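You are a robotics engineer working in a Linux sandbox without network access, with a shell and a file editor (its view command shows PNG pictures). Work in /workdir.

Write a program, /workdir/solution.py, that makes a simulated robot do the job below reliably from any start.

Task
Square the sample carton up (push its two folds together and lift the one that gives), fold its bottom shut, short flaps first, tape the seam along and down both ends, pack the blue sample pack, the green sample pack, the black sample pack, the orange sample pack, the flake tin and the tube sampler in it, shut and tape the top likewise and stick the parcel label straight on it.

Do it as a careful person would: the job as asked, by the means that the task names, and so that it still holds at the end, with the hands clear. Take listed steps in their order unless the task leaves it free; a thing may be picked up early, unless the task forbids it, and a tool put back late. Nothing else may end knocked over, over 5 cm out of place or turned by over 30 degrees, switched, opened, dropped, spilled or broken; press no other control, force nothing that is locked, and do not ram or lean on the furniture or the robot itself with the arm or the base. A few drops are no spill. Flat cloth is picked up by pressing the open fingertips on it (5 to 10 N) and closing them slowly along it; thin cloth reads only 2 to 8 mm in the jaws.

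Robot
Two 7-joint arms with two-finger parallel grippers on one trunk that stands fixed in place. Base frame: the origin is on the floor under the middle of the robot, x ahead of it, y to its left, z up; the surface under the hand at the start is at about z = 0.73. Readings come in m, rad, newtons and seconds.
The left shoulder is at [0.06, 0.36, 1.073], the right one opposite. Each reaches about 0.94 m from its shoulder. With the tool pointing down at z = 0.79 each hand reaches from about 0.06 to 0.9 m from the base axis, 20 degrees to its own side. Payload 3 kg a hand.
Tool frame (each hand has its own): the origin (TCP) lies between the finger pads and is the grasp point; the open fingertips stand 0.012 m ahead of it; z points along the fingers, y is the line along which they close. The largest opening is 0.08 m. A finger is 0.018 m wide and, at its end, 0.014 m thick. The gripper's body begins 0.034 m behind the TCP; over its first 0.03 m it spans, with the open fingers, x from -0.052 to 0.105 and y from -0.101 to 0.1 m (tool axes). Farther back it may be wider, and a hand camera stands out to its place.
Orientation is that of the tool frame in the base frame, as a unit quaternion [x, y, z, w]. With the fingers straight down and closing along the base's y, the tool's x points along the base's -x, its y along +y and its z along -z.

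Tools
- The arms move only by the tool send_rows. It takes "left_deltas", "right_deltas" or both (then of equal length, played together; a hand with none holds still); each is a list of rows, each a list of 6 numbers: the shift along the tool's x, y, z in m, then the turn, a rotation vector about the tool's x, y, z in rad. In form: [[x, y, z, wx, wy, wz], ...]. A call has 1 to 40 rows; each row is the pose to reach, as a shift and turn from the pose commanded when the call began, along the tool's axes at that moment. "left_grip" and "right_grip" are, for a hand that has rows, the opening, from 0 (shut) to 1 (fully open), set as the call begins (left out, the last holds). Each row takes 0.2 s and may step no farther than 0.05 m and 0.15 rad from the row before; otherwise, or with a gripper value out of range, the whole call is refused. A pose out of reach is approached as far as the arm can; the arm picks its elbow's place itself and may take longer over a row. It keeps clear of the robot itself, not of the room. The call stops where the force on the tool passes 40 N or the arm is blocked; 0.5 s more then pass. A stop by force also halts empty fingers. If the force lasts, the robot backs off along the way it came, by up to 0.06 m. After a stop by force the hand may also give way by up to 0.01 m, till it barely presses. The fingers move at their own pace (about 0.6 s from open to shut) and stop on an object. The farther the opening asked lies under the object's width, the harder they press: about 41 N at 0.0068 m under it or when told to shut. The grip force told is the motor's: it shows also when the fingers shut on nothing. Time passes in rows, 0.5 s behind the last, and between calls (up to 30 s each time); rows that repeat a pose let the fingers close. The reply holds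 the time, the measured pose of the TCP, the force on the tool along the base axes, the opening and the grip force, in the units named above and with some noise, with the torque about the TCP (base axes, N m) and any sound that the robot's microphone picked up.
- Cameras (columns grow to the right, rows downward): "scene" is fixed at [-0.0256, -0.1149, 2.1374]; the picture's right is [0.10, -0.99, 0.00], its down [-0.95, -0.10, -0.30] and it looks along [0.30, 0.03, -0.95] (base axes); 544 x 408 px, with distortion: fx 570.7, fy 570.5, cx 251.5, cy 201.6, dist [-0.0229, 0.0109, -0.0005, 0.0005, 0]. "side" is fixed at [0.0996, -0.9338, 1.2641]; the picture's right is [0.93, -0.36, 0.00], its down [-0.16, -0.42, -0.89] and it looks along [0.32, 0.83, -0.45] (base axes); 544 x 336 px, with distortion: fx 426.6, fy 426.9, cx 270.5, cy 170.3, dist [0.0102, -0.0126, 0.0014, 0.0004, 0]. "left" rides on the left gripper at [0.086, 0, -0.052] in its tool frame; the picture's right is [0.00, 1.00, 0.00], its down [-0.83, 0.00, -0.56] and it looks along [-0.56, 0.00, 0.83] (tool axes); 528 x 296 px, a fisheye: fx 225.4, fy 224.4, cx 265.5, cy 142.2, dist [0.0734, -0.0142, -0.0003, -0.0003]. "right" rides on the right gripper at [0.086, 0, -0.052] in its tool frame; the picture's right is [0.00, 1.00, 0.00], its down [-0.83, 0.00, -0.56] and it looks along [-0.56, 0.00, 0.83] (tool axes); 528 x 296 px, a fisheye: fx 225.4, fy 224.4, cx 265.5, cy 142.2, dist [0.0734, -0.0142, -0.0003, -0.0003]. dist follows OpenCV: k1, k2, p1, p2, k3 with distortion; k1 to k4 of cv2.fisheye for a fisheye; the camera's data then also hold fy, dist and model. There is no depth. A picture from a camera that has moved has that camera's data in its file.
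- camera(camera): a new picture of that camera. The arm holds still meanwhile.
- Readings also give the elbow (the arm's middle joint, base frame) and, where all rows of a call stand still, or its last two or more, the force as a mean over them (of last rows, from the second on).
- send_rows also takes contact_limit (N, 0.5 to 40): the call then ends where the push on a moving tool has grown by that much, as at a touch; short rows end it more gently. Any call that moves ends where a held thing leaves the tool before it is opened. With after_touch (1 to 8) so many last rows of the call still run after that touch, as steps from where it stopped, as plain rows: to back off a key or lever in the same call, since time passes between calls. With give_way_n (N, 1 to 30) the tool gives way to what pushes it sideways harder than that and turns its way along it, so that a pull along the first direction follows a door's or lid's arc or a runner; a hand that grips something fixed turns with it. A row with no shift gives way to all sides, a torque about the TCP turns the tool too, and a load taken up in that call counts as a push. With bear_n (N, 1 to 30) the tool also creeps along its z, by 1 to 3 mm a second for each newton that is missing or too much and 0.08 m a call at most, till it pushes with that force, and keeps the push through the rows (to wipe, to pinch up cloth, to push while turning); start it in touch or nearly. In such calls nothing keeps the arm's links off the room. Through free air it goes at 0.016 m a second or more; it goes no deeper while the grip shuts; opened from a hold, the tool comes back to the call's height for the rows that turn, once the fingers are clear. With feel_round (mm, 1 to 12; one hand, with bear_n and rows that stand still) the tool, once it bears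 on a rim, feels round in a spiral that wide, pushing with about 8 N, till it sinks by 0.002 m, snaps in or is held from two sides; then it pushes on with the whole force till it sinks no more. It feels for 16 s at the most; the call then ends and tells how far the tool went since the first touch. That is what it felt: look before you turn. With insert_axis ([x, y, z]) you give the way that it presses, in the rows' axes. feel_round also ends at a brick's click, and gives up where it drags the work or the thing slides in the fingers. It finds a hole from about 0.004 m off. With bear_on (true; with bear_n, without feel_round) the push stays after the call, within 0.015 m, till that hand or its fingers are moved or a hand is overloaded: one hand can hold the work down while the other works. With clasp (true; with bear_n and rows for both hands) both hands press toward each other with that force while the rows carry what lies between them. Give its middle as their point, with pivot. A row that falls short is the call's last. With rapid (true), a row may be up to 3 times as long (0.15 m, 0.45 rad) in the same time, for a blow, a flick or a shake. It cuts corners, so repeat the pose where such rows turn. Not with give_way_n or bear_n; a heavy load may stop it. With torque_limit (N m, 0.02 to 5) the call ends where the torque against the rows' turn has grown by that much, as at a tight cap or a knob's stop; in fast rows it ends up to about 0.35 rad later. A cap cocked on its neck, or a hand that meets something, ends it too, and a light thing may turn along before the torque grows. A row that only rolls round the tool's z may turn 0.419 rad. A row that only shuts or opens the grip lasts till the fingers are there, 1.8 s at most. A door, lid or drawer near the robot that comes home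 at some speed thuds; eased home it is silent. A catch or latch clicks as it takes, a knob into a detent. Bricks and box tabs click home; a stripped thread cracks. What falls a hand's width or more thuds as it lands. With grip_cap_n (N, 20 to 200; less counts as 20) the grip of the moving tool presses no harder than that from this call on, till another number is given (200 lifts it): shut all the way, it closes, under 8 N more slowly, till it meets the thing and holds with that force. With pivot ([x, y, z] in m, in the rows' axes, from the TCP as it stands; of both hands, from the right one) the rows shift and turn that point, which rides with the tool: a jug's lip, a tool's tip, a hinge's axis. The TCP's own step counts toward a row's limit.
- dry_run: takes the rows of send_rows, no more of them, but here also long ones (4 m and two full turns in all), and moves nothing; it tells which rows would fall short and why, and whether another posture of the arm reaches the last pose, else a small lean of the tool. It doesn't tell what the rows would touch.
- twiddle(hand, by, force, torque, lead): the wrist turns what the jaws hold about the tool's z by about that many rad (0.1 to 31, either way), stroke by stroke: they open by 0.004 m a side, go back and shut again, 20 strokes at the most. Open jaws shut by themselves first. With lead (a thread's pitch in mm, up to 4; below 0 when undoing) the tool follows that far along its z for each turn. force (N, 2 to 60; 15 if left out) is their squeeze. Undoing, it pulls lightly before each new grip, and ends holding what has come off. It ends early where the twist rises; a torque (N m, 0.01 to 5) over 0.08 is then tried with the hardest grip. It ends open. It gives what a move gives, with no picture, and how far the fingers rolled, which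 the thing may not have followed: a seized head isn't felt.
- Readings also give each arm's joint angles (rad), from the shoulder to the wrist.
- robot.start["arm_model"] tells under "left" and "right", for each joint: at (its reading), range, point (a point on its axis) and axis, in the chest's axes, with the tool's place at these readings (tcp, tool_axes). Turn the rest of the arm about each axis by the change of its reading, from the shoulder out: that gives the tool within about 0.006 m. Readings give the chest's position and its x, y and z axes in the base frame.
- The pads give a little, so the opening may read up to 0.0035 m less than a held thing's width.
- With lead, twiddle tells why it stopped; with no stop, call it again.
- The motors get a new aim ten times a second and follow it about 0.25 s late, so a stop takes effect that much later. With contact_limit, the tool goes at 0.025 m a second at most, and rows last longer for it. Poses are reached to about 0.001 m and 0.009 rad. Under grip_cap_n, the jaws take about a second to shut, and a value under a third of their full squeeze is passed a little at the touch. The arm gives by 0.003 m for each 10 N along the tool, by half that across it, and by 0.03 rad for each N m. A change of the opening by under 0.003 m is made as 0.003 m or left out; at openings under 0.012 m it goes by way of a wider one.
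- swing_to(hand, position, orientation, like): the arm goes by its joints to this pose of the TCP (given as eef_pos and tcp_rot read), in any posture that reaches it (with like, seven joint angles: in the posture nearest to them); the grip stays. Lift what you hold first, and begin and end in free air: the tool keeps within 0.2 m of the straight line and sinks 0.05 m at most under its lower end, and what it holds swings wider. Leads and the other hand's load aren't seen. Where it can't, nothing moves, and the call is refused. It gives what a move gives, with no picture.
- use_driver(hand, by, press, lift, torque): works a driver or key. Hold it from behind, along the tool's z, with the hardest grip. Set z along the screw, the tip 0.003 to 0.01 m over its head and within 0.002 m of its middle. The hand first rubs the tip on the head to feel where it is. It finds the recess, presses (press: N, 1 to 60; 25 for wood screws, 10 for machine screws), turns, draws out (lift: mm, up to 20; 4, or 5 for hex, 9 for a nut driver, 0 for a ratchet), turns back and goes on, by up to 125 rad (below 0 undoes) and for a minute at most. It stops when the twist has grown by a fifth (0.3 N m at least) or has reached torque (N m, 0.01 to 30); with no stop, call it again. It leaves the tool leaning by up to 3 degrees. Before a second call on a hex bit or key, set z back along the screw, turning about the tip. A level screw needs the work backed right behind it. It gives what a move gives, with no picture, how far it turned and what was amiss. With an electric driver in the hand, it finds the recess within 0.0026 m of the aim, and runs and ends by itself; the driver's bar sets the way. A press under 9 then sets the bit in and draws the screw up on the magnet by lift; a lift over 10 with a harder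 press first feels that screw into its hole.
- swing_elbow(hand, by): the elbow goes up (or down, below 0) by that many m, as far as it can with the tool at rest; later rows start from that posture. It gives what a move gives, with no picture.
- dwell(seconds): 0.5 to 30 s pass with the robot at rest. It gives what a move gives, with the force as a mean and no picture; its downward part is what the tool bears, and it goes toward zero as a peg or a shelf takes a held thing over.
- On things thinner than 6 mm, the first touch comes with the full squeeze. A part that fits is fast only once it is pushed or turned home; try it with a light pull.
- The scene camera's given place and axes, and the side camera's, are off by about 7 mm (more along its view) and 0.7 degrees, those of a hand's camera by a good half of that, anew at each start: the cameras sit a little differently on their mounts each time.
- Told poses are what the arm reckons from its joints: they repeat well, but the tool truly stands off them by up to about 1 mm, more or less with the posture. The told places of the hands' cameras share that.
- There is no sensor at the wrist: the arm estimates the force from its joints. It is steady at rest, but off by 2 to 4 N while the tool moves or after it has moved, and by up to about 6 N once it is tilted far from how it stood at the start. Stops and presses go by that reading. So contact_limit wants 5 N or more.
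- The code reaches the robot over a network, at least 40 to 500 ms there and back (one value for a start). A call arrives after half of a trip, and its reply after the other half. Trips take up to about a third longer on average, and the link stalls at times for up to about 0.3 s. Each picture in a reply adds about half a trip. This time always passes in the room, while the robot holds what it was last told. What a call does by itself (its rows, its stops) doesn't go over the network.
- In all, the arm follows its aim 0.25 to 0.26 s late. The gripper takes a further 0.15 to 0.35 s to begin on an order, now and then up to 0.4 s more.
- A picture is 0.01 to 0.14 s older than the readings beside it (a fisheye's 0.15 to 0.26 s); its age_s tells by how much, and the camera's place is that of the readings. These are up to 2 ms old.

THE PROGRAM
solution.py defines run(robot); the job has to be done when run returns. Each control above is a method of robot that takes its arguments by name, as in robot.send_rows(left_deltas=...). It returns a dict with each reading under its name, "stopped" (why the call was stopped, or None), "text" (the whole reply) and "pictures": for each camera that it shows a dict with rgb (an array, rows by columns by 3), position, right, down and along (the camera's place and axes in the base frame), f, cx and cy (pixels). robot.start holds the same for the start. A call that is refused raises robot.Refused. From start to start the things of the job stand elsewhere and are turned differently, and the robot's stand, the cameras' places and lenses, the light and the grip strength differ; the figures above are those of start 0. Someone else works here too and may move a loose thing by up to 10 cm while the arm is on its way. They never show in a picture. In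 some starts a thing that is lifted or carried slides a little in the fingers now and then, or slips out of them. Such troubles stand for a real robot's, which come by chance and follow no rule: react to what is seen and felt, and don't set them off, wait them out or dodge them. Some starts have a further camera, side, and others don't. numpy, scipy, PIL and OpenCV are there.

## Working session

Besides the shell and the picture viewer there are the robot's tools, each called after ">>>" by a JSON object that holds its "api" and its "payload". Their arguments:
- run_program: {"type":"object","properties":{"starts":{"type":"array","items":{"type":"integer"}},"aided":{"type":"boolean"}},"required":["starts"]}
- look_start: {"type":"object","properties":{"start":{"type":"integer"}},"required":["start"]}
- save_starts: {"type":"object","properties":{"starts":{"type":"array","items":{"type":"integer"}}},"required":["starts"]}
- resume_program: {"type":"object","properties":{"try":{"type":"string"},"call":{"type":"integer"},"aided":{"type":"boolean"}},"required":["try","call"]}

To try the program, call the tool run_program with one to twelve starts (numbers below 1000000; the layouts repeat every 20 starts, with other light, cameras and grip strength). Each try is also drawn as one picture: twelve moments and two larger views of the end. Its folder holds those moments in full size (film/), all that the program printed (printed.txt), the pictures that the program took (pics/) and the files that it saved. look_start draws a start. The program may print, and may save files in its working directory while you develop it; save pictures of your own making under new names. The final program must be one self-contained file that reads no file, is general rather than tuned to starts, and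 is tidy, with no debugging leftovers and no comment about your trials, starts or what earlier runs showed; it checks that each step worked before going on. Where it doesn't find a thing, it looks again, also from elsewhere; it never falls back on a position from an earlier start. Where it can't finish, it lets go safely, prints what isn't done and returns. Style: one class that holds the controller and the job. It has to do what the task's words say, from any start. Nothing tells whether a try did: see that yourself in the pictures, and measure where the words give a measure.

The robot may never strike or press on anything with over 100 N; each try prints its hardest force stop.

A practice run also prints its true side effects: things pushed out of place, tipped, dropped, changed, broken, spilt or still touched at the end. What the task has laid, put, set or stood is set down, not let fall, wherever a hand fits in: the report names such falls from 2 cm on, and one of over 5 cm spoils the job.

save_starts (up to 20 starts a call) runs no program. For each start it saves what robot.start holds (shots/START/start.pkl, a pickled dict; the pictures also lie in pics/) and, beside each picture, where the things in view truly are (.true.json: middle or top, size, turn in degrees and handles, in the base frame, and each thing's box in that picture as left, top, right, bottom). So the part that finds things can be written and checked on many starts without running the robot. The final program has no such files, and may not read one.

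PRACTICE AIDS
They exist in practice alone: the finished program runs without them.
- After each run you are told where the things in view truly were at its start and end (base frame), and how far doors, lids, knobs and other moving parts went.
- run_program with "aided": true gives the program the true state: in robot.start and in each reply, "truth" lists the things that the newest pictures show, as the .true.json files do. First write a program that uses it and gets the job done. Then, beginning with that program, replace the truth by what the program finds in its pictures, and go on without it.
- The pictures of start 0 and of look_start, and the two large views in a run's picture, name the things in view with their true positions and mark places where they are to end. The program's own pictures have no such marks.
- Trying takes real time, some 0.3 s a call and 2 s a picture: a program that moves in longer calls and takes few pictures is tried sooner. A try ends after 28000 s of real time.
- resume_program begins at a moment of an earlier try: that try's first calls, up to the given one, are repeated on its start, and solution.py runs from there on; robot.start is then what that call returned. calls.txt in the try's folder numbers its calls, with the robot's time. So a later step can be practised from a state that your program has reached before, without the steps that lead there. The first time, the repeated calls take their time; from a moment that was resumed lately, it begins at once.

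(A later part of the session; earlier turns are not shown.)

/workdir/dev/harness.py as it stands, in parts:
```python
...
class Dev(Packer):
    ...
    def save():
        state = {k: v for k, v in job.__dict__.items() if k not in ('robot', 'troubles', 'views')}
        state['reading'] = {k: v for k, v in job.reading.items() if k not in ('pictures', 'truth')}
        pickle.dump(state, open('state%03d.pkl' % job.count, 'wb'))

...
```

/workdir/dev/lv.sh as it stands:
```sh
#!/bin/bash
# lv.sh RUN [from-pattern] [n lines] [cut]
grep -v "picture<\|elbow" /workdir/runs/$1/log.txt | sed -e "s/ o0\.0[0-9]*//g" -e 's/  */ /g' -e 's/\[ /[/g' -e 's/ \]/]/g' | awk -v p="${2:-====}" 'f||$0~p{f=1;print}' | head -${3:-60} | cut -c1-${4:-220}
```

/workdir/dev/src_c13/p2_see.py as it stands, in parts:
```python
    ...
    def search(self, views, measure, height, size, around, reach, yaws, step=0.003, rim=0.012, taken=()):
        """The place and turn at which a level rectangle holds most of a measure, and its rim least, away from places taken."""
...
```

```bash
cd /workdir; dev/lv.sh 080_start43 "==== 9" 400 190 | grep -v "glide\|^rank" | sed -n 1,48p; echo; dev/lv.sh 080_start58 "==== 10" 400 190 | grep -v "glide\|^rank" | sed -n 1,36p
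```

```text
==== 9 spreading the short top flaps
places 513 [0.5026 0.0236 20.] 0.62
carton [0.5268 -0.0288 19.1299 90.0067 -57.4666 3.4043 -58.8146 3.5377 0.104] 0.618
carton [0.5274 -0.0297 19.3105 89.9437 -56.8586 4.6195 -59.3331 3.3909 0.104] 0.554 [0.5274 -0.0297 19.3105 89.9437 -56.8586 4.6195 -59.3331 3.3909 0.104] 0.554
#205 502s work<slide_for<bend_flaps l p[0.4827 0.0963 0.8958] F[-0.5 -0.3 -1.1] r p[0.5703 -0.1528 0.8953] F[1.4 -3. -1.9] 
#206 505s work<slide_for<bend_flaps l p[0.4831 0.0962 0.8379] F[-1.7 0.5 5.7] r p[0.5712 -0.1529 0.8369] F[2.1 -2.1 4.1] 
 T bT=-102 fT=-101
#207 506s work<slide_for<bend_flaps 
#208 509s work<slide_for<bend_flaps l p[0.4574 0.1466 0.8382] F[0.7 -3. 5.3] r p[0.5499 -0.1015 0.8365] F[3.8 -6.4 3.4] 
 T fT=-100 c=[0.475,0.101,0.782],20.0,90 in=[0.503,0.024,0.738]
#209 510s work<slide_for<bend_flaps l p[0.4568 0.1477 0.9455] F[-1. -0.3 -0.2] r p[0.548 -0.1001 0.9446] F[1.1 -3.8 -2.4] 
 T bT=-60 fT=-59 c=[0.474,0.102,0.782],20.0,90 in=[0.502,0.026,0.738]
carton [0.5028 0.0234 20.1254 89.9653 -60.9759 1.82 -61.6112 0.9038 0.104] 0.739
carton [0.5239 -0.0292 19.7022 94.7792 -71.1208 1.5356 -63.7377 2.3738 0.104] 0.161 [0.5028 0.0233 20.1207 89.9559 -60.9626 1.8042 -61.6202 0.8971 0.104] 0.74
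places 513 [0.5028 0.0234 20.1254] 0.905
carton [0.502 0.0237 20.1107 88.2567 -62.9791 11.751 -59.1441 10.4034 0.104] 0.574
carton [0.4979 0.0255 19.4158 92.322 -60.1196 10.3445 -60.948 11.6491 0.104] 0.658
#216 521s work<bend_flaps<spread_short_flaps l p[0.5914 0.056 0.9067] F[-0.8 -0.3 -0.2] r p[0.415 -0.009 0.9066] F[3.6 -3.7 -1.4] 
#217 525s work<bend_flaps<spread_short_flaps l p[0.6665 0.0832 0.8467] F[-3.3 -1. 3.5] r p[0.34 -0.0362 0.8461] F[1.7 -4. 2.5] 
 T lT=-90 rT=-89 in=[0.502,0.025,0.738]
#218 527s work<bend_flaps<spread_short_flaps l p[0.6635 0.0829 0.8373] F[0.2 1.1 2.8] r p[0.3427 -0.0354 0.8356] F[-1.8 -3.8 1.] 
 T lT=-100 rT=-98
#219 528s work<bend_flaps<spread_short_flaps 
#220 530s work<bend_flaps<spread_short_flaps l p[0.6619 0.083 0.9755] F[-0.2 -0.5 -1.3] r p[0.3445 -0.0357 0.975] F[0.3 -1.5 -0.3] 
 T fT=-58 lT=-55 rT=-54 in=[0.502,0.026,0.738]
carton [0.5032 0.0237 20.0469 89.6575 -61.2127 -58.4061 -61.4903 -56.7663 0.104] 0.752
carton [0.5038 0.0237 20.1837 89.6388 -60.9275 -4.4628 -61.5906 0.7051 0.104] 0.526 [0.5038 0.0237 20.1837 89.6388 -60.9275 -4.4628 -61.5906 0.7051 0.104] 0.526
==== end 9 spreading the short top flaps True call 223 cpu 4.739
==== 10 packing the blue sample pack
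places 198 [0.5026 -0.0264 10.] 0.62
carton [0.5032 0.0235 20.0373 90.1626 -61.402 -53.6442 -60.5958 -55.1327 0.104] 0.676
carton [0.5046 0.0234 20.0233 91.1616 -61.1315 -52.5782 -60.9082 -56.2072 0.104] 0.653
#227 542s work<slide_for<pack l p[0.4579 0.1476 0.8958] F[-1.6 -0.8 0.1] r p[0.5484 -0.1008 0.8954] F[-0.5 -2.9 -0.2] 
#228 545s work<slide_for<pack l p[0.4577 0.1474 0.8377] F[-0.6 -1.6 6.] r p[0.5487 -0.1004 0.8372] F[-1.1 -3.3 4.6] 
 T bT=-102 fT=-102
#229 546s work<slide_for<pack 
#230 549s work<slide_for<pack l p[0.4793 0.1042 0.8371] F[-1.8 1.1 4.4] r p[0.5255 -0.1562 0.8371] F[2. 0.5 2.4] 
 T fT=-103 c=[0.488,0.057,0.782],10.0,90 in=[0.502,-0.023,0.738]
#231 551s work<slide_for<pack l p[0.4795 0.1036 0.9455] F[0.3 -0.3 -1.3] r p[0.5255 -0.1568 0.9452] F[0.9 -2.6 -1.4] 
 T bT=-60 fT=-60 c=[0.487,0.056,0.782],10.0,90 in=[0.502,-0.024,0.738]
carton [0.5034 -0.0261 9.9189 90.0767 -62.0503 -59.2355 -63.6307 -57.4323 0.104] 0.8
carton [0.4965 -0.0007 22.7726 77.39 -46.5228 -54.0052 -67.2593 -58.1284 0.104] 0.328 [0.5034 -0.0261 9.9163 90.079 -62.0592 -59.2277 -63.6231 -57.4286 0.104] 0.797
places 198 [0.5034 -0.0261 9.9189] 1.3
tube sampler [0.5524 0.376 177.5224] 1.01 1.0 0.221
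flake tin [0.405 0.3831 -3.4949] 0.71 0.741 0.914
orange sample pack [0.6086 0.2523 87.2608] 0.752 0.736 0.362
black sample pack [0.5218 0.2564 86.5192] 0.911 0.818 0.493
green sample pack [0.4344 0.2586 87.9894] 0.827 0.881 0.409

==== 10 packing the blue sample pack
places 126 [0.5218 0.0154 9.3547] 1.15
tube sampler [0.6565 0.4326 5.1398] 1.019 0.909 0.217
flake tin [0.5095 0.4217 4.799] 0.7 0.534 0.894
orange sample pack [0.7276 0.3165 94.5569] 0.71 0.727 0.426
black sample pack [0.641 0.3091 94.171] 0.93 0.833 0.532
green sample pack [0.5545 0.3012 95.6349] 0.853 0.894 0.453
blue sample pack [0.4648 0.2964 94.8175] 1.008 0.817 0.501
blue sample pack [0.468 0.2955 94.269] 1.001 0.677 0.544
#268 594s take_goods<pack l p[0.4694 0.292 0.7951] F[-1. -0.8 -1.] 
#269 596s take_goods<pack l p[0.4694 0.2916 0.7632] F[0.8 0.8 0.] 
#270 599s squeeze<grip_gently<take_goods l p[0.4694 0.2915 0.763] F[0.9 1.1 0.2] 
#271 600s squeeze<grip_gently<take_goods l p[0.4694 0.2915 0.763] F[0.9 1.1 0.3] 
#272 603s squeeze<grip_gently<take_goods l p[0.4694 0.2915 0.763] F[0.9 1.1 0.4] 
#273 604s take_goods<pack l p[0.4691 0.2919 0.7858] F[2.9 -0.6 -3.8] 
#274 606s take_goods<pack l p[0.4693 0.2917 0.9831] F[0.9 0.9 -2.3] 
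TROUBLE packing the blue sample pack stopped in row 3 (left hand): the held thing left the tool; the commanded pose is now the measured one
#276 611s back_off<back_off l p[0.4907 0.2053 1.0574] F[1.6 -1.5 -1.6] 
#277 613s back_off<back_off r p[0.42 -0.5077 1.1753] F[-0.9 2.1 -0.8] 
carton [0.5228 0.015 9.3717 89.839 -58.0669 -56.0401 -60.7682 -57.0265 0.104] 0.655
carton [0.5228 0.0148 9.3468 90.0543 -60.9532 -59.3396 -63.9704 -57.358 0.104] 0.69
carton [0.5221 0.014 9.6848 89.346 -59.1834 -58.2622 -64.3551 -57.7045 0.104] 0.725
blue sample pack [0.583 -0.0125 15.] 0.016 0 0.0
NOT WORKED packing the blue sample pack
places 126 [0.5228 0.0148 9.3468] 1.15
blue sample pack [0.4838 0.2589 96.1151] 0.895 1.0 0.487
blue sample pack [0.4874 0.259 95.4437] 1.102 0.661 0.572
#292 638s take_goods<pack l p[0.4878 0.2552 0.795] F[1. 0.5 -0.7] 
#293 640s take_goods<pack l p[0.4891 0.255 0.7785] F[0.1 -0.1 1.6] stopped in row 6 (left hand): the force on the tool changed by as much as was asked; the commanded pose now lies on the row
#294 642s squeeze<take_goods<pack l p[0.4892 0.255 0.7785] F[0. -0.1 1.8] 
#295 643s take_goods<pack l p[0.4872 0.2556 0.8624] F[0.5 -0.2 -0.3] 
blue sample pack [0.4876 0.2589 95.5085] 1.082 0.677 0.576
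#298 646s take_goods<pack l p[0.4883 0.2544 0.7952] F[1.8 -0.7 -1.] 
#299 648s take_goods<pack l p[0.4882 0.2544 0.7785] F[0.5 -2.5 -0.3] stopped in row 6 (left hand): the force on the tool changed by as much as was asked; the commanded pose now lies on the r
#300 650s squeeze<take_goods<pack l p[0.4882 0.2544 0.7785] F[0.6 -2.6 -0.2] 
#301 651s take_goods<pack l p[0.4878 0.2548 0.8629] F[0.3 -0.4 -2.6] 
```

```bash
cd /workdir; dev/lv.sh 080_start43 "^green sample" 22 190 | grep -v "^rank" ; dev/lv.sh 080_start43 "==== 7" 30 190 | grep "places\|carton\|==="; grep -n "==== 10" -A16 runs/080_start58/log.txt | tail -3 | cut -c1-100; grep -B4 "held thing left" runs/080_start{58,49,68}/log.txt | grep "#" | cut -c1-260
```

```text
green sample pack [0.4344 0.2586 87.9894] 0.827 0.881 0.409
blue sample pack [0.3451 0.2656 87.3718] 1.036 0.8 0.505
#240 565s glide<approach<take_goods l p[0.3454 0.2627 0.8922] F[0.6 1.6 -0.4] 
blue sample pack [0.3481 0.2635 87.1352] 1.011 0.597 0.541
#242 568s take_goods<pack l p[0.3478 0.2592 0.7951] F[-0.3 0.9 -1.] 
#243 570s take_goods<pack l p[0.3475 0.2589 0.7788] F[0.1 1. 0.] stopped in row 6 (left hand): the force on the tool changed by as much as was asked; the commanded pose now lies on the row's
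#244 572s squeeze<take_goods<pack l p[0.3474 0.2592 0.7788] F[0.4 0.9 0.6] 
#245 573s take_goods<pack l p[0.3478 0.26 0.8629] F[-0.5 0.9 -0.4] 
#246 575s glide<approach<take_goods l p[0.3481 0.2595 0.8926] F[-0.2 1.1 -0.1] 
blue sample pack [0.3611 0.2897 85.0016] 1.063 0.516 0.548
#248 577s glide<approach<take_goods l p[0.3604 0.2857 0.8935] F[-0.2 0.1 0.9] 
blue sample pack [0.3614 0.2897 85.1434] 1.046 0.677 0.547
#250 579s take_goods<pack l p[0.3619 0.2859 0.7951] F[-0.2 0.6 0.6] 
#251 581s take_goods<pack l p[0.3626 0.2861 0.7786] F[-1.7 0.5 0.4] stopped in row 6 (left hand): the force on the tool changed by as much as was asked; the commanded pose now lies on the ro
#252 584s squeeze<take_goods<pack l p[0.3627 0.286 0.7786] F[-1.4 0.6 0.3] 
#253 585s take_goods<pack l p[0.3607 0.2857 0.8627] F[-0.1 2.3 -0.7] 
#254 587s glide<approach<take_goods l p[0.36 0.286 0.8927] F[-1.3 1.5 -0.5] 
blue sample pack [0.3611 0.2895 85.0404] 1.051 0.677 0.541
==== 7 turning the carton over
places 300 [0.5277 -0.0261 19.7997] 0.485
carton [0.5277 -0.0262 19.8009 86.1285 87.1855 90. 104.7542 90. 0.1815] 0.373
carton [0.5252 -0.0325 19.1955 86.1523 87.1855 90. 71.2747 90. 0.1815] 0.655
carton [0.5259 -0.0267 19.5502 89.6747 91.76 90. 91.986 90. 0.1815] 0.714
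==== end 7 turning the carton over True call 190 cpu 6.885
==== 8 spreading the long top flaps
carton [0.5259 -0.0268 19.5241 91.1213 2.4597 5.0003 3.4363 5.7682 0.104] 0.497
carton [0.5287 -0.0271 19.877 90.0037 3.5704 6.3925 2.1749 4.2956 0.104] 0.539 [0.5287 -0.0271 19.877 90.0037 3.5704 6.3925 2.1749 4.2956 0.104] 0.539
527-#266 591s glide<approach<take_goods  l p[0.4651 0.2925 0.8931] F[ 0.9 -1.2 -0.7] o0.0800 
528-#267 591s picture<take_goods<pack left 
529-blue sample pack [ 0.468   0.2955 94.269 ] 1.001 0.677 0.544
runs/080_start58/log.txt-#272 603s squeeze<grip_gently<take_goods  l p[0.4694 0.2915 0.763 ] F[0.9 1.1 0.4] o0.0548 
runs/080_start58/log.txt-#273 604s take_goods<pack  l p[0.4691 0.2919 0.7858] F[ 2.9 -0.6 -3.8] o0.0548 
runs/080_start58/log.txt-#274 606s take_goods<pack  l p[0.4693 0.2917 0.9831] F[ 0.9  0.9 -2.3] o0.0548 
runs/080_start58/log.txt:#275 608s glide<approach<over_stack  l p[0.4915 0.2028 0.9835] F[ 0.7  1.2 -1.1] o0.0522 heard: thud / stopped in row 3 (left hand): the held thing left the tool; the commanded pose is now the measured one
runs/080_start49/log.txt-#320 708s squeeze<grip_gently<take_goods  l p[0.6071 0.2479 0.7631] F[ 0.6 -0.3  0.4] o0.0549 
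runs/080_start49/log.txt-#321 710s take_goods<pack  l p[0.6069 0.2481 0.7851] F[ 1.1  0.3 -0.2] o0.0549 
runs/080_start49/log.txt-#322 712s take_goods<pack  l p[0.6063 0.2476 0.9832] F[1.3 0.  0.3] o0.0549 
runs/080_start49/log.txt:#323 714s glide<approach<over_stack  l p[0.5989 0.1722 0.9826] F[0.9 0.2 0.3] o0.0521 heard: thud / stopped in row 4 (left hand): the held thing left the tool; the commanded pose is now the measured one
runs/080_start68/log.txt-#299 632s squeeze<grip_gently<take_goods  l p[0.5101 0.2178 0.7627] F[2.1 0.6 0.4] o0.0547 
runs/080_start68/log.txt-#300 633s take_goods<pack  l p[0.5098 0.2177 0.7845] F[ 2.9  1.8 -2.1] o0.0547 
runs/080_start68/log.txt-#301 635s take_goods<pack  l p[0.5089 0.2173 0.9832] F[ 1.2  0.3 -1.7] o0.0547 
runs/080_start68/log.txt:#302 637s glide<approach<over_stack  l p[0.4477 0.0744 0.9824] F[ 1.8  1.1 -1.8] o0.0522 heard: thud / stopped in row 5 (left hand): the held thing left the tool; the commanded pose is now the measured one
```

View /workdir/runs/080_start43/film.png

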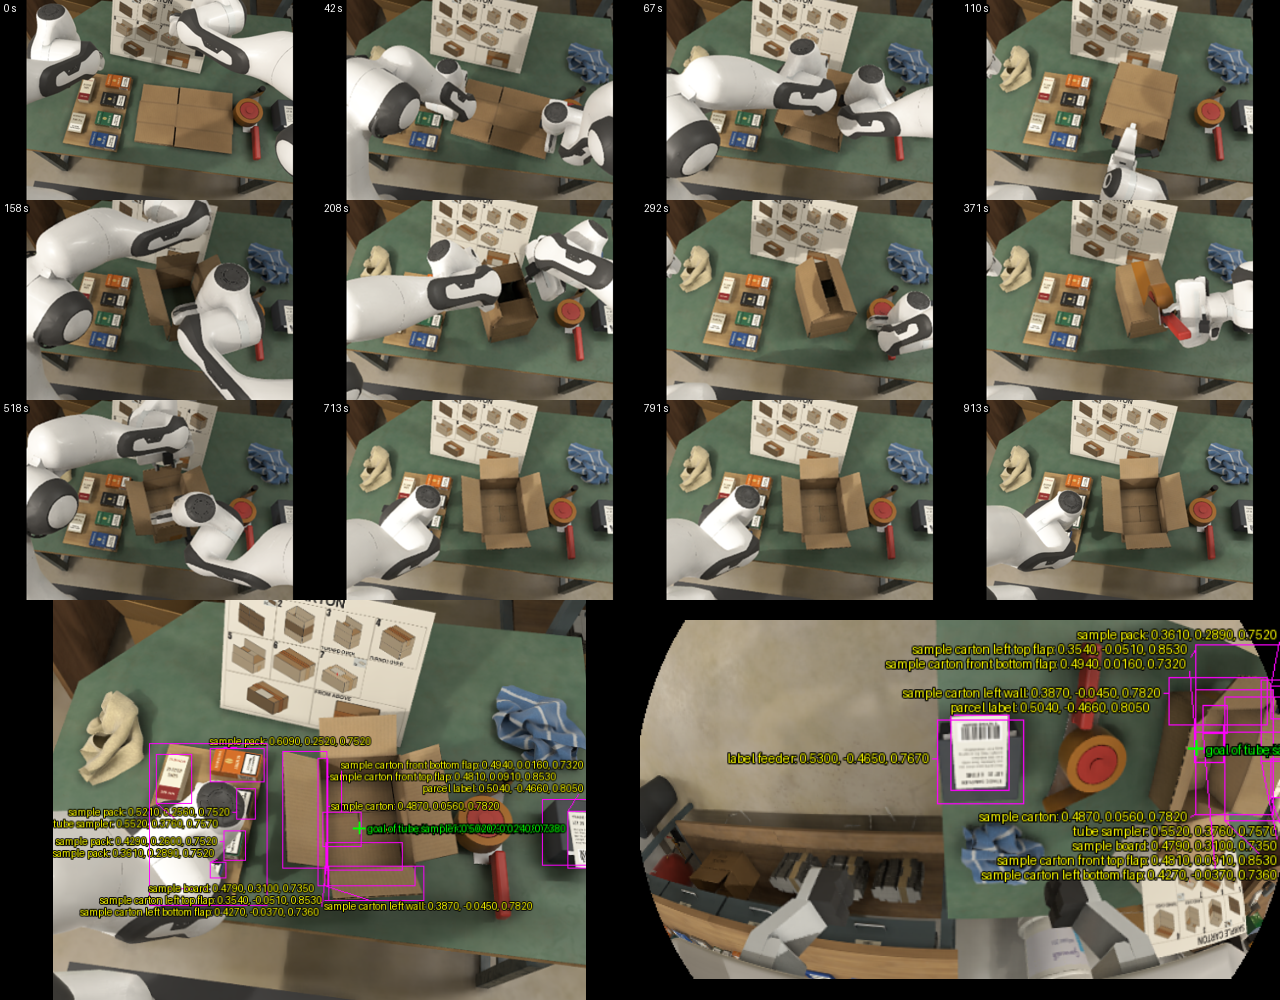

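```bash
cd /workdir; grep -l "held thing left" runs/0[67]*/log.txt runs/080*/log.txt | while read f; do echo "## $f"; grep -A22 "#.*held thing left" $f | grep "held thing left\|pack \[\|tin \[\|sampler \[" | grep -v TROUBLE | sed -e 's/  */ /g; s/; the comm.*//; s/stopped in//; s/the held thing left the tool//' | cut -c1-170 | head -4; done; grep -h "TROUBLE.*moved" runs/07[6-9]*/log.txt runs/080*/log.txt | sort | uniq -c
```

```text
## runs/068_start6/log.txt
#259 576s take_goods<pack_one<pack l p[0.6113 0.165 0.985 ] F[-2.4 0. -0.5] o0.0541 heard: thud /  row 7 (left hand): 
FAILED RuntimeError(' row 7 (left hand): 
## runs/069_start6/log.txt
#263 572s take_goods<pack l p[0.613 0.1646 0.9368] F[-3. 1.1 -0.7] o0.0522  row 6 (left hand): 
orange sample pack [ 0.458 -0.1494 13.7662] 0.283 0.403 0.0
## runs/073_start6/log.txt
#345 756s take_gun<tape_seam r p[ 0.4555 -0.4145 0.8069] F[-1. -1.1 1.3] o0.0000  row 6 (right hand): 
#346 757s back_off<back_off l p[0.4187 0.4998 1.1117] F[-1.1 -0.7 -0.8] o0.0800  row 2 (right hand): 
## runs/078_start10/log.txt
#170 389s put_gun_back<tape_seam r p[ 0.4231 -0.2702 0.9421] F[ 1.4 -0.2 0.2] o0.0000 heard: thud /  row 7 (right hand): 
## runs/078_start17/log.txt
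#322 667s take_goods<pack l p[0.5115 0.2813 0.9493] F[-0.5 -2.4 1.5] o0.0520 heard: thud /  row 7 (left hand): 
## runs/080_start40/log.txt
#236 527s put_gun_back<tape_seam r p[ 0.3678 -0.3599 1.0027] F[ 1. -2.5 0.8] o0.0000 g28 M[-0.32 0.1 0.09] heard: thud /  row 6 (right hand): 
## runs/080_start44/log.txt
#557 1331s put_gun_back<back_off<back_off r p[ 0.4313 -0.3389 0.8675] F[-0.2 -0.5 0.2] o0.0000 g18 M[-0.08 0.11 0.02]  row 14 (right hand): 
## runs/080_start49/log.txt
#323 714s glide<approach<over_stack l p[0.5989 0.1722 0.9826] F[0.9 0.2 0.3] o0.0521 heard: thud /  row 4 (left hand): 
green sample pack [ 0.5886 -0.0974 -1.4953] 0.22 0.276 0.0
## runs/080_start58/log.txt
#275 608s glide<approach<over_stack l p[0.4915 0.2028 0.9835] F[ 0.7 1.2 -1.1] o0.0522 heard: thud /  row 3 (left hand): 
blue sample pack [ 0.583 -0.0125 15. ] 0.016 0 0.0
## runs/080_start68/log.txt
#302 637s glide<approach<over_stack l p[0.4477 0.0744 0.9824] F[ 1.8 1.1 -1.8] o0.0522 heard: thud /  row 5 (left hand): 
orange sample pack [ 0.4411 -0.0665 83.0191] 0.359 0.703 0.0
      1 TROUBLE packing the orange sample pack the carton has been moved
      1 TROUBLE squaring the carton up the carton has been moved
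      4 TROUBLE standing it up the carton has been moved
      1 TROUBLE taping the top the carton has been moved
      3 TROUBLE turning the carton over the carton has been moved
```

```bash
cd /workdir; for s in 49 50 58; do echo "## $s"; grep -B7 -A3 "TROUBLE squaring" runs/080_start$s/log.txt | sed -e 's/  */ /g' -e 's/\[ /[/g' -e 's/ \]/]/g' -e "s/ o0\.0[0-9]*//g" | cut -c1-200; done; echo; grep -B8 -A6 "TROUBLE taping the top stopped" runs/080_start68/log.txt | sed -e 's/  */ /g' -e 's/\[ /[/g' -e 's/ \]/]/g' | cut -c1-200
```

```text
## 49
 T c=[0.626,0.047,0.732],-90.0,0 in=[0.581,0.047,0.814]
#16 28s square_up l p[0.63 0.1724 0.7575] F[0.3 7.8 2.1] r p[0.6262 -0.1231 0.9001] F[0.9 -7.6 3.9] 
 T lw=91 rw=91 c=[0.625,0.001,0.732],-90.0,0 in=[0.581,0.001,0.813]
#17 33s square_up l p[0.6299 0.1724 0.757] F[0.2 8.1 0.4] r p[0.6277 -0.1225 0.8614] F[-2.1 -8.2 14.6] 
 T lw=94 rw=94 c=[0.625,-0.004,0.732],-91.0,0 in=[0.58,-0.004,0.813]
#18 34s bear<square_up r p[0.628 -0.1228 0.8598] F[-0.3 -2.5 3.6] stopped in row 3 (right hand): the force on the tool passed its limit at 40 N (the readings are from after the stop); the commanded po
 T lw=92 rw=92 c=[0.625,0.002,0.732],-91.0,0 in=[0.58,0.003,0.813]
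TROUBLE squaring the carton up stopped in row 3 (right hand): the force on the tool passed its limit at 40 N (the readings are from after the stop); the commanded pose is now the measured one
#19 37s back_off<back_off l p[0.6297 0.1813 0.8322] F[1.1 -0.8 0.6] 
 T c=[0.625,0.003,0.732],-91.0,0 in=[0.58,0.004,0.813]
#20 40s back_off<back_off r p[0.6271 -0.13 0.9338] F[0.2 -0.4 -0.5] 
## 50
 T c=[0.491,0.09,0.732],-99.0,0 in=[0.447,0.096,0.814]
#27 43s square_up l p[0.5082 0.2141 0.7572] F[1.4 7.5 1.4] r p[0.4625 -0.0769 0.8997] F[-1.3 -7.2 4.7] 
 T lw=92 rw=92 c=[0.484,0.044,0.732],-99.0,0 in=[0.44,0.051,0.813]
#28 48s square_up l p[0.508 0.2144 0.7565] F[2.2 11.4 -1.2] r p[0.4634 -0.0764 0.8609] F[-3.1 -9.6 15.3] 
 T lw=94 rw=94 c=[0.483,0.04,0.732],-99.0,0 in=[0.439,0.047,0.813]
#29 49s bear<square_up r p[0.4631 -0.0775 0.8589] F[-1.2 -3.8 2.] stopped in row 3 (right hand): the force on the tool passed its limit at 40 N (the readings are from after the stop); the commanded po
 T lw=93 rw=93 c=[0.484,0.045,0.732],-99.0,0 in=[0.439,0.052,0.813]
TROUBLE squaring the carton up stopped in row 3 (right hand): the force on the tool passed its limit at 40 N (the readings are from after the stop); the commanded pose is now the measured one
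#30 51s back_off<back_off l p[0.5095 0.2224 0.8313] F[-0.9 -1.7 -1.7] 
 T lw=92 rw=92 c=[0.484,0.048,0.732],-99.0,0 in=[0.44,0.055,0.813]
#31 54s back_off<back_off r p[0.462 -0.0839 0.9332] F[0. 0.9 0.1] 
## 58
 T lw=95 rw=95 c=[0.566,0.045,0.732],-90.0,0 in=[0.521,0.045,0.813]
#29 54s bear<square_up l p[0.5672 0.2228 0.756] F[3.1 12. -1.6] r p[0.5687 -0.0713 0.8582] F[-5.4 -8.2 25.2] 
 T lw=96 rw=96 in=[0.521,0.045,0.814]
#30 56s square_up l p[0.5665 0.2304 0.7869] F[0.6 1.4 -3.2] r p[0.5684 -0.0692 0.858] F[-3.3 -2.9 23.3] 
 T lw=98 rw=98 c=[0.566,0.045,0.734],-90.0,1 in=[0.521,0.043,0.816]
#31 59s square_up l p[0.5682 0.0576 0.9405] F[1.2 -0.2 -0.7] stopped in row 9 (right hand): the force on the tool passed its limit at 40 N (the readings are from after the stop); the commanded pose is
 T lw=96 rw=96 c=[0.566,0.051,0.732],-90.0,0 in=[0.522,0.052,0.813]
TROUBLE squaring the carton up stopped in row 9 (right hand): the force on the tool passed its limit at 40 N (the readings are from after the stop); the commanded pose is now the measured one
#32 62s back_off<back_off l p[0.5673 0.0688 1.0148] F[0.2 -0.7 -3.1] 
 T rw=95 c=[0.566,0.052,0.732],-90.0,0
#33 65s back_off<back_off r p[0.5672 -0.0776 0.9255] F[1.7 1. 0.1] 

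elbow [0.496 0.578 0.34 1.524 -0.033 1.288 -2.515]
#420 914s picture<confirm_carton<work left 
#421 914s picture<confirm_carton<work right 
carton [0.4263 -0.0928 -11.0337 95.0126 45.7245 72.5164 36.8654 76.7612 0.104] 0.421
carton [0.4336 -0.0954 -11.4886 90.3927 46.6498 82.6422 36.2929 83.2813 0.104] 0.552 [0.4336 -0.0955 -11.4163 90.5048 46.8792 72.7957 36.152 63.8273 0.104] 0.485
#422 916s work<slide_for<tape_seam l p[0.5128 -0.1098 0.91] F[2.8 0.6 -1.6] o0.0716 r p[0.34 -0.0758 0.9108] F[-0.8 -2.5 0.5] o0.0720 
#423 919s work<slide_for<tape_seam l p[0.5141 -0.1104 0.8508] F[2.6 0.7 1.5] o0.0716 r p[0.3402 -0.0762 0.8495] F[-1.4 -2.4 5.5] o0.0720 stopped in row 8 (right hand): the force on the tool passed its
 T bT=89 fT=89 lT=90 rT=90 in=[0.431,-0.096,0.738]
TROUBLE taping the top stopped in row 8 (right hand): the force on the tool passed its limit at 40 N (the readings are from after the stop); the commanded pose is now the measured one
#424 921s back_off<back_off l p[0.5252 -0.1122 0.9242] F[3. 0.8 -1.] o0.0796 
 T fT=88
#425 923s back_off<back_off r p[0.3286 -0.0742 0.9234] F[0.2 -2. 0.4] o0.0799 
 T bT=45 fT=37 lT=86 rT=87 c=[0.441,-0.015,0.782],-11.0,90 in=[0.425,-0.096,0.738]
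#426 925s glide<rise<park l p[0.5253 -0.1123 1.0785] F[2.5 -0.2 -2.5] o0.0796 
#427 929s swing<park<back_off l p[0.4197 0.6007 1.1398] F[1.6 -1.4 -0.6] o0.0796 
```

```bash
cd /workdir; dev/lv.sh 080_start57 "==== 6" 400 150 | grep "^places\|TROUBLE\|slide_for.*F\| c=" | head -40; echo; dev/lv.sh 080_start49 "==== 17" 400 150 | grep "^places\|TROUBLE\|^rank\|^carton" | head -24; echo;  dev/lv.sh 080_start68 "TROUBLE taping the top stopped" 400 190 | grep -B8 -A6 "TROUBLE.*moved"
```

```text
places 279 [0.613 -0.0244 10.] 0.62
#95 220s work<slide_for<tape_seam l p[0.5678 0.0504 0.9784] F[-1.4 -0.4 3.2] r p[0.6371 -0.0714 0.9777] F[-1.3 0.4 0.5] 
#96 222s work<slide_for<tape_seam l p[0.5774 0.0325 0.9288] F[-2.3 -1.8 10.2] r p[0.6273 -0.0543 0.9284] F[-2.3 0.7 7.9] 
#97 223s work<slide_for<tape_seam l p[0.5774 0.0326 0.9287] F[-1.9 -1.8 9.7] 
#98 226s work<slide_for<tape_seam l p[0.6023 0.0241 0.9282] F[-10.2 1.3 9.3] r p[0.6239 -0.0756 0.9291] F[3. 0.6 6.9] 
 T bT=-2 fB=89 fT=2 lw=88 c=[0.642,-0.101,0.861],20.0,90 in=[0.614,-0.024,0.906]
#99 228s work<slide_for<tape_seam l p[0.5953 0.0779 1.0525] F[-1.6 1.8 -1.] r p[0.6306 -0.1266 1.0529] F[-3.3 -1.4 -2.2] 
 T bB=47 bT=-1 fB=47 fT=1 lB=89 c=[0.641,-0.1,0.861],19.0,90 in=[0.614,-0.023,0.906]
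places 279 [0.613 -0.0244 10.] 0.62
#106 237s work<slide_for<tape_seam l p[0.5942 0.0447 0.9777] F[-1.2 1.2 1.7] r p[0.6392 -0.0893 0.9776] F[-2.7 -0.9 -1.3] 
#107 239s work<slide_for<tape_seam l p[0.601 0.0252 0.9285] F[-3.5 -2.8 10.] r p[0.6327 -0.0695 0.9294] F[-3.5 3.1 6.5] 
 T bB=90 fB=88 lB=90 c=[0.641,-0.099,0.861],19.0,90 in=[0.614,-0.022,0.906]
#108 241s work<slide_for<tape_seam l p[0.601 0.0252 0.9285] F[-3. -3. 9.6] 
#109 242s work<slide_for<tape_seam l p[0.6028 0.0248 0.9284] F[-7.5 2. 7.9] r p[0.6244 -0.0749 0.9293] F[4. 0.2 4.9] 
 T bT=-2 fB=88 c=[0.641,-0.1,0.861],19.0,90 in=[0.614,-0.023,0.906]
#110 245s work<slide_for<tape_seam l p[0.595 0.0785 1.0527] F[-0.3 -1.1 -1.9] r p[0.6299 -0.1268 1.0529] F[-2. -0.7 -0.9] 
 T bB=48 bT=-1 fB=47 lB=89 c=[0.64,-0.1,0.861],19.0,90 in=[0.614,-0.022,0.906]
places 279 [0.613 -0.0244 10.] 0.62
#117 254s work<slide_for<tape_seam l p[0.5951 0.0443 0.9766] F[-1.3 1. 1.9] r p[0.6372 -0.089 0.9772] F[-1.8 -2.1 -0.5] 
#118 257s work<slide_for<tape_seam l p[0.6009 0.0256 0.9282] F[-1.2 -2.7 8.8] r p[0.6315 -0.0703 0.9288] F[-3.7 -1.3 8.8] 
#119 258s work<slide_for<tape_seam l p[0.6009 0.0256 0.9282] F[-0.9 -2.9 8.5] r p[0.6315 -0.0702 0.9284] F[-3.2 -1. 8.6] 
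#120 260s work<slide_for<tape_seam l p[0.6023 0.0246 0.9284] F[-9.2 -1.2 8.3] r p[0.6231 -0.0753 0.9286] F[4.7 -1.5 5.6] 
 T fB=89 c=[0.638,-0.102,0.861],18.0,90 in=[0.613,-0.024,0.906]
#121 262s work<slide_for<tape_seam l p[0.5946 0.0781 1.0515] F[-0.7 -1. -1.1] r p[0.6308 -0.1278 1.0523] F[-0.2 -1.4 -2.2] 
 T bB=48 bT=0 fB=48 lB=89 c=[0.637,-0.101,0.861],17.0,90 in=[0.613,-0.023,0.906]
places 279 [0.613 -0.0244 10.] 0.62
#128 271s work<slide_for<tape_seam l p[0.5959 0.0436 0.9783] F[-0.7 -0.1 -0.1] r p[0.6351 -0.0901 0.9781] F[-0.5 -1.2 0.6] 
#129 273s work<slide_for<tape_seam l p[0.6024 0.0244 0.9289] F[-2.3 -2.3 9.3] r p[0.6297 -0.0705 0.9287] F[-2.5 0.6 10.] 
#130 274s work<slide_for<tape_seam l p[0.6024 0.0244 0.9289] F[-1.7 -2.5 9.2] r p[0.6297 -0.0705 0.9287] F[-2.1 0.7 9.6] 
#131 276s work<slide_for<tape_seam l p[0.6038 0.0242 0.9286] F[-8.3 -0.2 11.] r p[0.6242 -0.0756 0.9291] F[3.4 -1. 7.2] 
 T bB=90 bT=-1 fB=88 fT=2 c=[0.637,-0.103,0.861],17.0,90 in=[0.613,-0.025,0.906]
#132 278s work<slide_for<tape_seam l p[0.5958 0.0785 1.0527] F[-1.1 -1.1 -0.9] r p[0.6309 -0.127 1.0528] F[-2.2 -1.3 0.7] 
 T bB=48 bT=0 fB=48 fT=1 lB=89 c=[0.636,-0.102,0.861],17.0,90 in=[0.613,-0.024,0.906]
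TROUBLE taping the bottom the carton did not come within reach
places 279 [0.613 -0.0244 10.] 0.62
#146 303s work<slide_for<tape_seam l p[0.5962 0.0441 0.9784] F[-4.2 1.5 -0.1] r p[0.6344 -0.091 0.9783] F[-2.1 -0.3 -0.3] 
#147 305s work<slide_for<tape_seam l p[0.6022 0.0242 0.9293] F[-1.3 -3.4 9.2] r p[0.629 -0.0713 0.9287] F[-3.4 3.4 7.1] 
#148 307s work<slide_for<tape_seam l p[0.6022 0.0242 0.9293] F[-1.1 -3.6 9.3] 
#149 308s work<slide_for<tape_seam l p[0.6029 0.0248 0.9286] F[-7.1 -1.5 8.3] r p[0.6241 -0.0745 0.9292] F[4.3 0.5 6.4] 
#150 310s work<slide_for<tape_seam l p[0.5953 0.079 1.0524] F[-0.2 1.1 -0.8] r p[0.6305 -0.1277 1.0527] F[-1.9 -0.8 -1.3] 

places 323 [0.5748 -0.0566 20.] 0.42
rank ((slice(5, 8, 2), 0.072, [(0.085, 0.12, 15), (0.085, 0.065, 15), (0.085, 0.001, 15)], [(0.085, 0.1, 15)]), 180) [0.4352 0.4607 -0.9484 -2.]
rank (180,) [0.4352 -0.9484]
carton [0.5774 -0.078 -98.0466 87.21 48.0982 64.9218 45.745 62.26 0.104] 0.403
carton [0.5759 -0.0763 -98.8023 87.2034 49.4784 65.7534 44.0434 75.6354 0.104] 0.393 [0.5759 -0.0763 -98.8023 87.2034 49.4784 65.7534 44.0434 75.6354 
rank (120,) [1. 1. 1. -1.4969]
carton [0.5724 -0.054 -159.2416 87.2745 48.8022 51.2327 47.8325 61.8221 0.104] 0.589 [0.5724 -0.054 -159.2416 87.2745 48.8022 51.2327 47.8325 61.8221 
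carton [0.5792 -0.0651 -98.5446 87.4131 61.5903 34.8725 71.2318 57.7432 0.104] 0.108 [0.5958 -0.0693 -129.9553 87.5503 52.7186 47.7938 65.8442 79.7333
places 323 [0.5724 -0.054 20.7584] 0.7
rank (120,) [1. 1. 1. 1.]
carton [0.5746 -0.0529 -159.4105 91.0512 54.33 81.6552 48.9877 85.7234 0.104] 0.717
TROUBLE taping the top it is out of reach
rank (120,) [1. 1. 1. -1.4969]
carton [0.5726 -0.0544 -159.1612 87.4604 48.7231 86.2828 47.8983 88.8317 0.104] 0.667
places 323 [0.5726 -0.0544 20.8388] 0.55
rank (120,) [1. 1. 1. 1.]
carton [0.574 -0.0546 -159.2461 90.9674 54.4152 86.2828 48.9134 88.8317 0.104] 0.678
TROUBLE taping the top it is out of reach

 T gun=[0.602,-0.011,1.078],33.0,90,inhand[0.0625-0.0001-0.001]
droop 0.026 -0.884
rank (180, 12, 1) [-0.1082 -0.1082 -0.1082 -0.1082]
rank (180, 12, 1) [1. 1. 1. 1.]
#464 1012s glide<approach<begin l p[0.387 -0.1666 0.9447] F[2.1 2.3 -0.6] 
 T gun=[0.602,-0.011,1.079],38.0,90,inhand[0.06140.0001-0.0018]
carton [0.4516 -0.1211 35.0345 88.7657 44.4635 86.7441 43.1167 83.0601 0.104] 0.413
carton [0.4628 -0.1139 35.0855 89.5324 44.7437 86.7441 37.3793 82.9304 0.104] 0.784
TROUBLE taping the top the carton has been moved
FAILED SystemExit('too many troubles')
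==== end 17 taping the top False call 465 cpu 15.208
```

```bash
cd /workdir; ls runs/080_start45/film/ | head -20; python3 - <<'E'
from PIL import Image
import glob
a=Image.open('/workdir/start0/pics/000_side.png'); b=Image.open('/workdir/start0/pics/000_scene.png')
o=Image.new('RGB',(a.width+b.width,max(a.height,b.height))); o.paste(a,(0,0)); o.paste(b,(a.width,0)); o.save('/workdir/v/o.png')
E
grep -h "leant" runs/080*/log.txt | sed 's/.*\] *\(the .* leant[^/]*\).*/\1/; s/.*o0\.[0-9]* \(the\)/\1/; s/, up to.*//' | sort | uniq -c; grep -h "leant" runs/080*/log.txt | grep -v "roll<" | cut -c1-220 | head
```

```text
00_0s.png
01_31s.png
02_67s.png
03_95s.png
04_122s.png
05_173s.png
06_245s.png
07_310s.png
08_382s.png
09_477s.png
10_662s.png
11_742s.png
      1 #207 532s roll<tape_seam  l p[0.4122 0.0162 0.9285] F[-1.  -1.5 21.2] o0.0240 r p[ 0.1854 -0.1839  1.0642] F[17.4 12.8 13.9] o0.0218 g36 M[0.66 0.38 0.25] right hand out of reach, approached as far as the arm can: row 12 (row 12: the arm would meet the robot's body; short by 0.006 m and 0.017 rad) / the right upper arm leant on something
     46 the right upper arm leant on something
#208 534s back_off<back_off  l p[0.4182 0.0296 0.9927] F[ 0.4  0.2 -0.4] o0.0392 r p[ 0.1853 -0.1843  1.0645] F[14.7 10.8 16.6] o0.0218 g36 M[0.58 0.15 0.29] the right upper arm leant on something, up to 18 N
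#209 537s back_off<back_off  r p[ 0.2137 -0.2059  1.12  ] F[-0.3  0.5 -3.9] o0.0226 g36 M[ 0.5  -0.09  0.05] the right upper arm leant on something, up to 23 N
```

View /workdir/v/o.png

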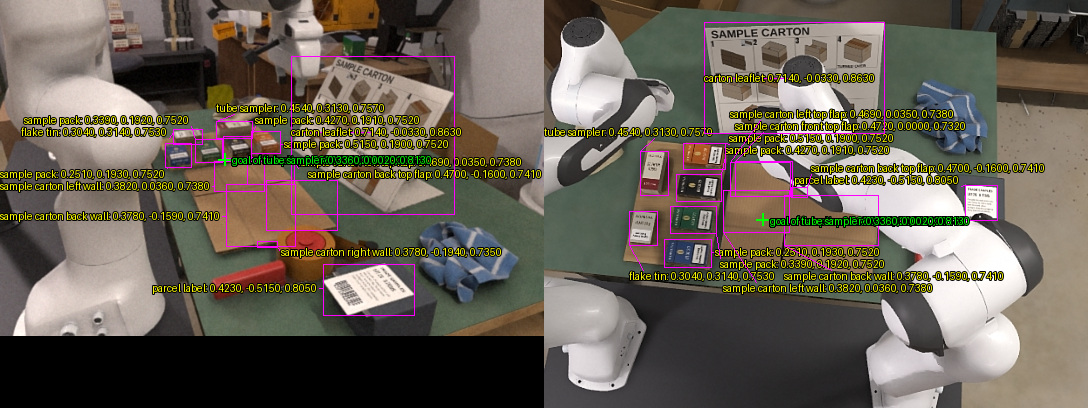

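```bash
cd /workdir; cat > /tmp/tl.py <<'E'
import re,glob,numpy as np
for f in sorted(glob.glob('/workdir/runs/080*/log.txt')):
    L=open(f).read().split('\n'); k=None
    for l in L:
        m=re.match(r'seam \[([^\]]*)\]\s*$',l)
        if m: c=np.array(m[1].split(),float); k=None; out=[]
        if 'bear<hold_shut' in l: k=0
        m=re.match(r'#(\d+) \d+s roll<tape.* r p\[([^\]]*)\]',l)
        if m and k is not None and k<2:
            p=np.array(m[2].split(),float); a=np.radians(c[2]); pit=np.radians((38,36)[k]); k+=1
            tail=p+0.118*np.array([-np.cos(a)*np.cos(pit),-np.sin(a)*np.cos(pit),np.sin(pit)])-(0.06,-0.36,1.073)
            out.append('%s r=%.3f %s'%(tail.round(3),np.hypot(*tail[:2]),(re.search(r'leant on something, up to (\d+)',l) or [0,''])[1]))
            if k==2 and np.hypot(*tail[:2])<0.19: print(f.split('/')[-2],c[:3].round(2),*out)
E
python3 /tmp/tl.py
```

```text
080_start40 [ 3.600e-01 -4.000e-02  4.634e+01] [0.072 0.079 0.071] r=0.107 7 [0.056 0.063 0.045] r=0.084 13
080_start40 [ 3.600e-01 -4.000e-02  4.663e+01] [0.075 0.078 0.059] r=0.108 21 [0.059 0.062 0.033] r=0.086 14
080_start40 [ 3.700e-01 -4.000e-02  4.657e+01] [0.073 0.08  0.068] r=0.109 7 [0.059 0.063 0.042] r=0.086 12
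080_start41 [ 0.36 -0.09 48.3 ] [0.077 0.025 0.067] r=0.081  [0.062 0.008 0.041] r=0.062 5
080_start41 [ 0.36 -0.08 48.28] [0.081 0.029 0.064] r=0.086  [0.066 0.012 0.039] r=0.067 5
080_start41 [ 0.36 -0.09 48.58] [0.082 0.023 0.064] r=0.085 7 [0.065 0.006 0.037] r=0.065 7
080_start42 [ 0.38 -0.06 38.22] [0.054 0.099 0.058] r=0.113 25 [0.035 0.085 0.032] r=0.092 14
080_start42 [ 0.35 -0.06 48.73] [0.068 0.054 0.065] r=0.087  [0.055 0.036 0.039] r=0.066 9
080_start42 [ 0.35 -0.06 49.2 ] [0.073 0.051 0.058] r=0.089 22 [0.058 0.033 0.031] r=0.067 13
080_start44 [ 0.44 -0.04 39.67] [0.126 0.113 0.063] r=0.169  [0.108 0.099 0.037] r=0.146 
080_start44 [ 0.44 -0.1  26.69] [ 0.081  0.113 -0.018] r=0.139 14 [ 0.06   0.102 -0.043] r=0.119 20
080_start44 [ 0.46 -0.08 30.58] [ 0.113  0.106 -0.018] r=0.155  [ 0.094  0.094 -0.045] r=0.133 
080_start45 [ 0.37 -0.06 45.31] [0.06  0.05  0.067] r=0.078 6 [0.045 0.034 0.041] r=0.057 10
080_start50 [4.400e-01 3.000e-02 3.993e+01] [0.116 0.171 0.067] r=0.206  [0.099 0.156 0.04 ] r=0.185 
080_start50 [4.400e-01 3.000e-02 4.033e+01] [0.119 0.171 0.058] r=0.209  [0.101 0.157 0.031] r=0.186 
080_start53 [ 0.42  0.   40.29] [0.107 0.145 0.064] r=0.180  [0.09  0.13  0.037] r=0.158 
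080_start68 [ 4.400e-01 -1.000e-02  4.005e+01] [0.12  0.13  0.063] r=0.177  [0.102 0.115 0.036] r=0.154 
```

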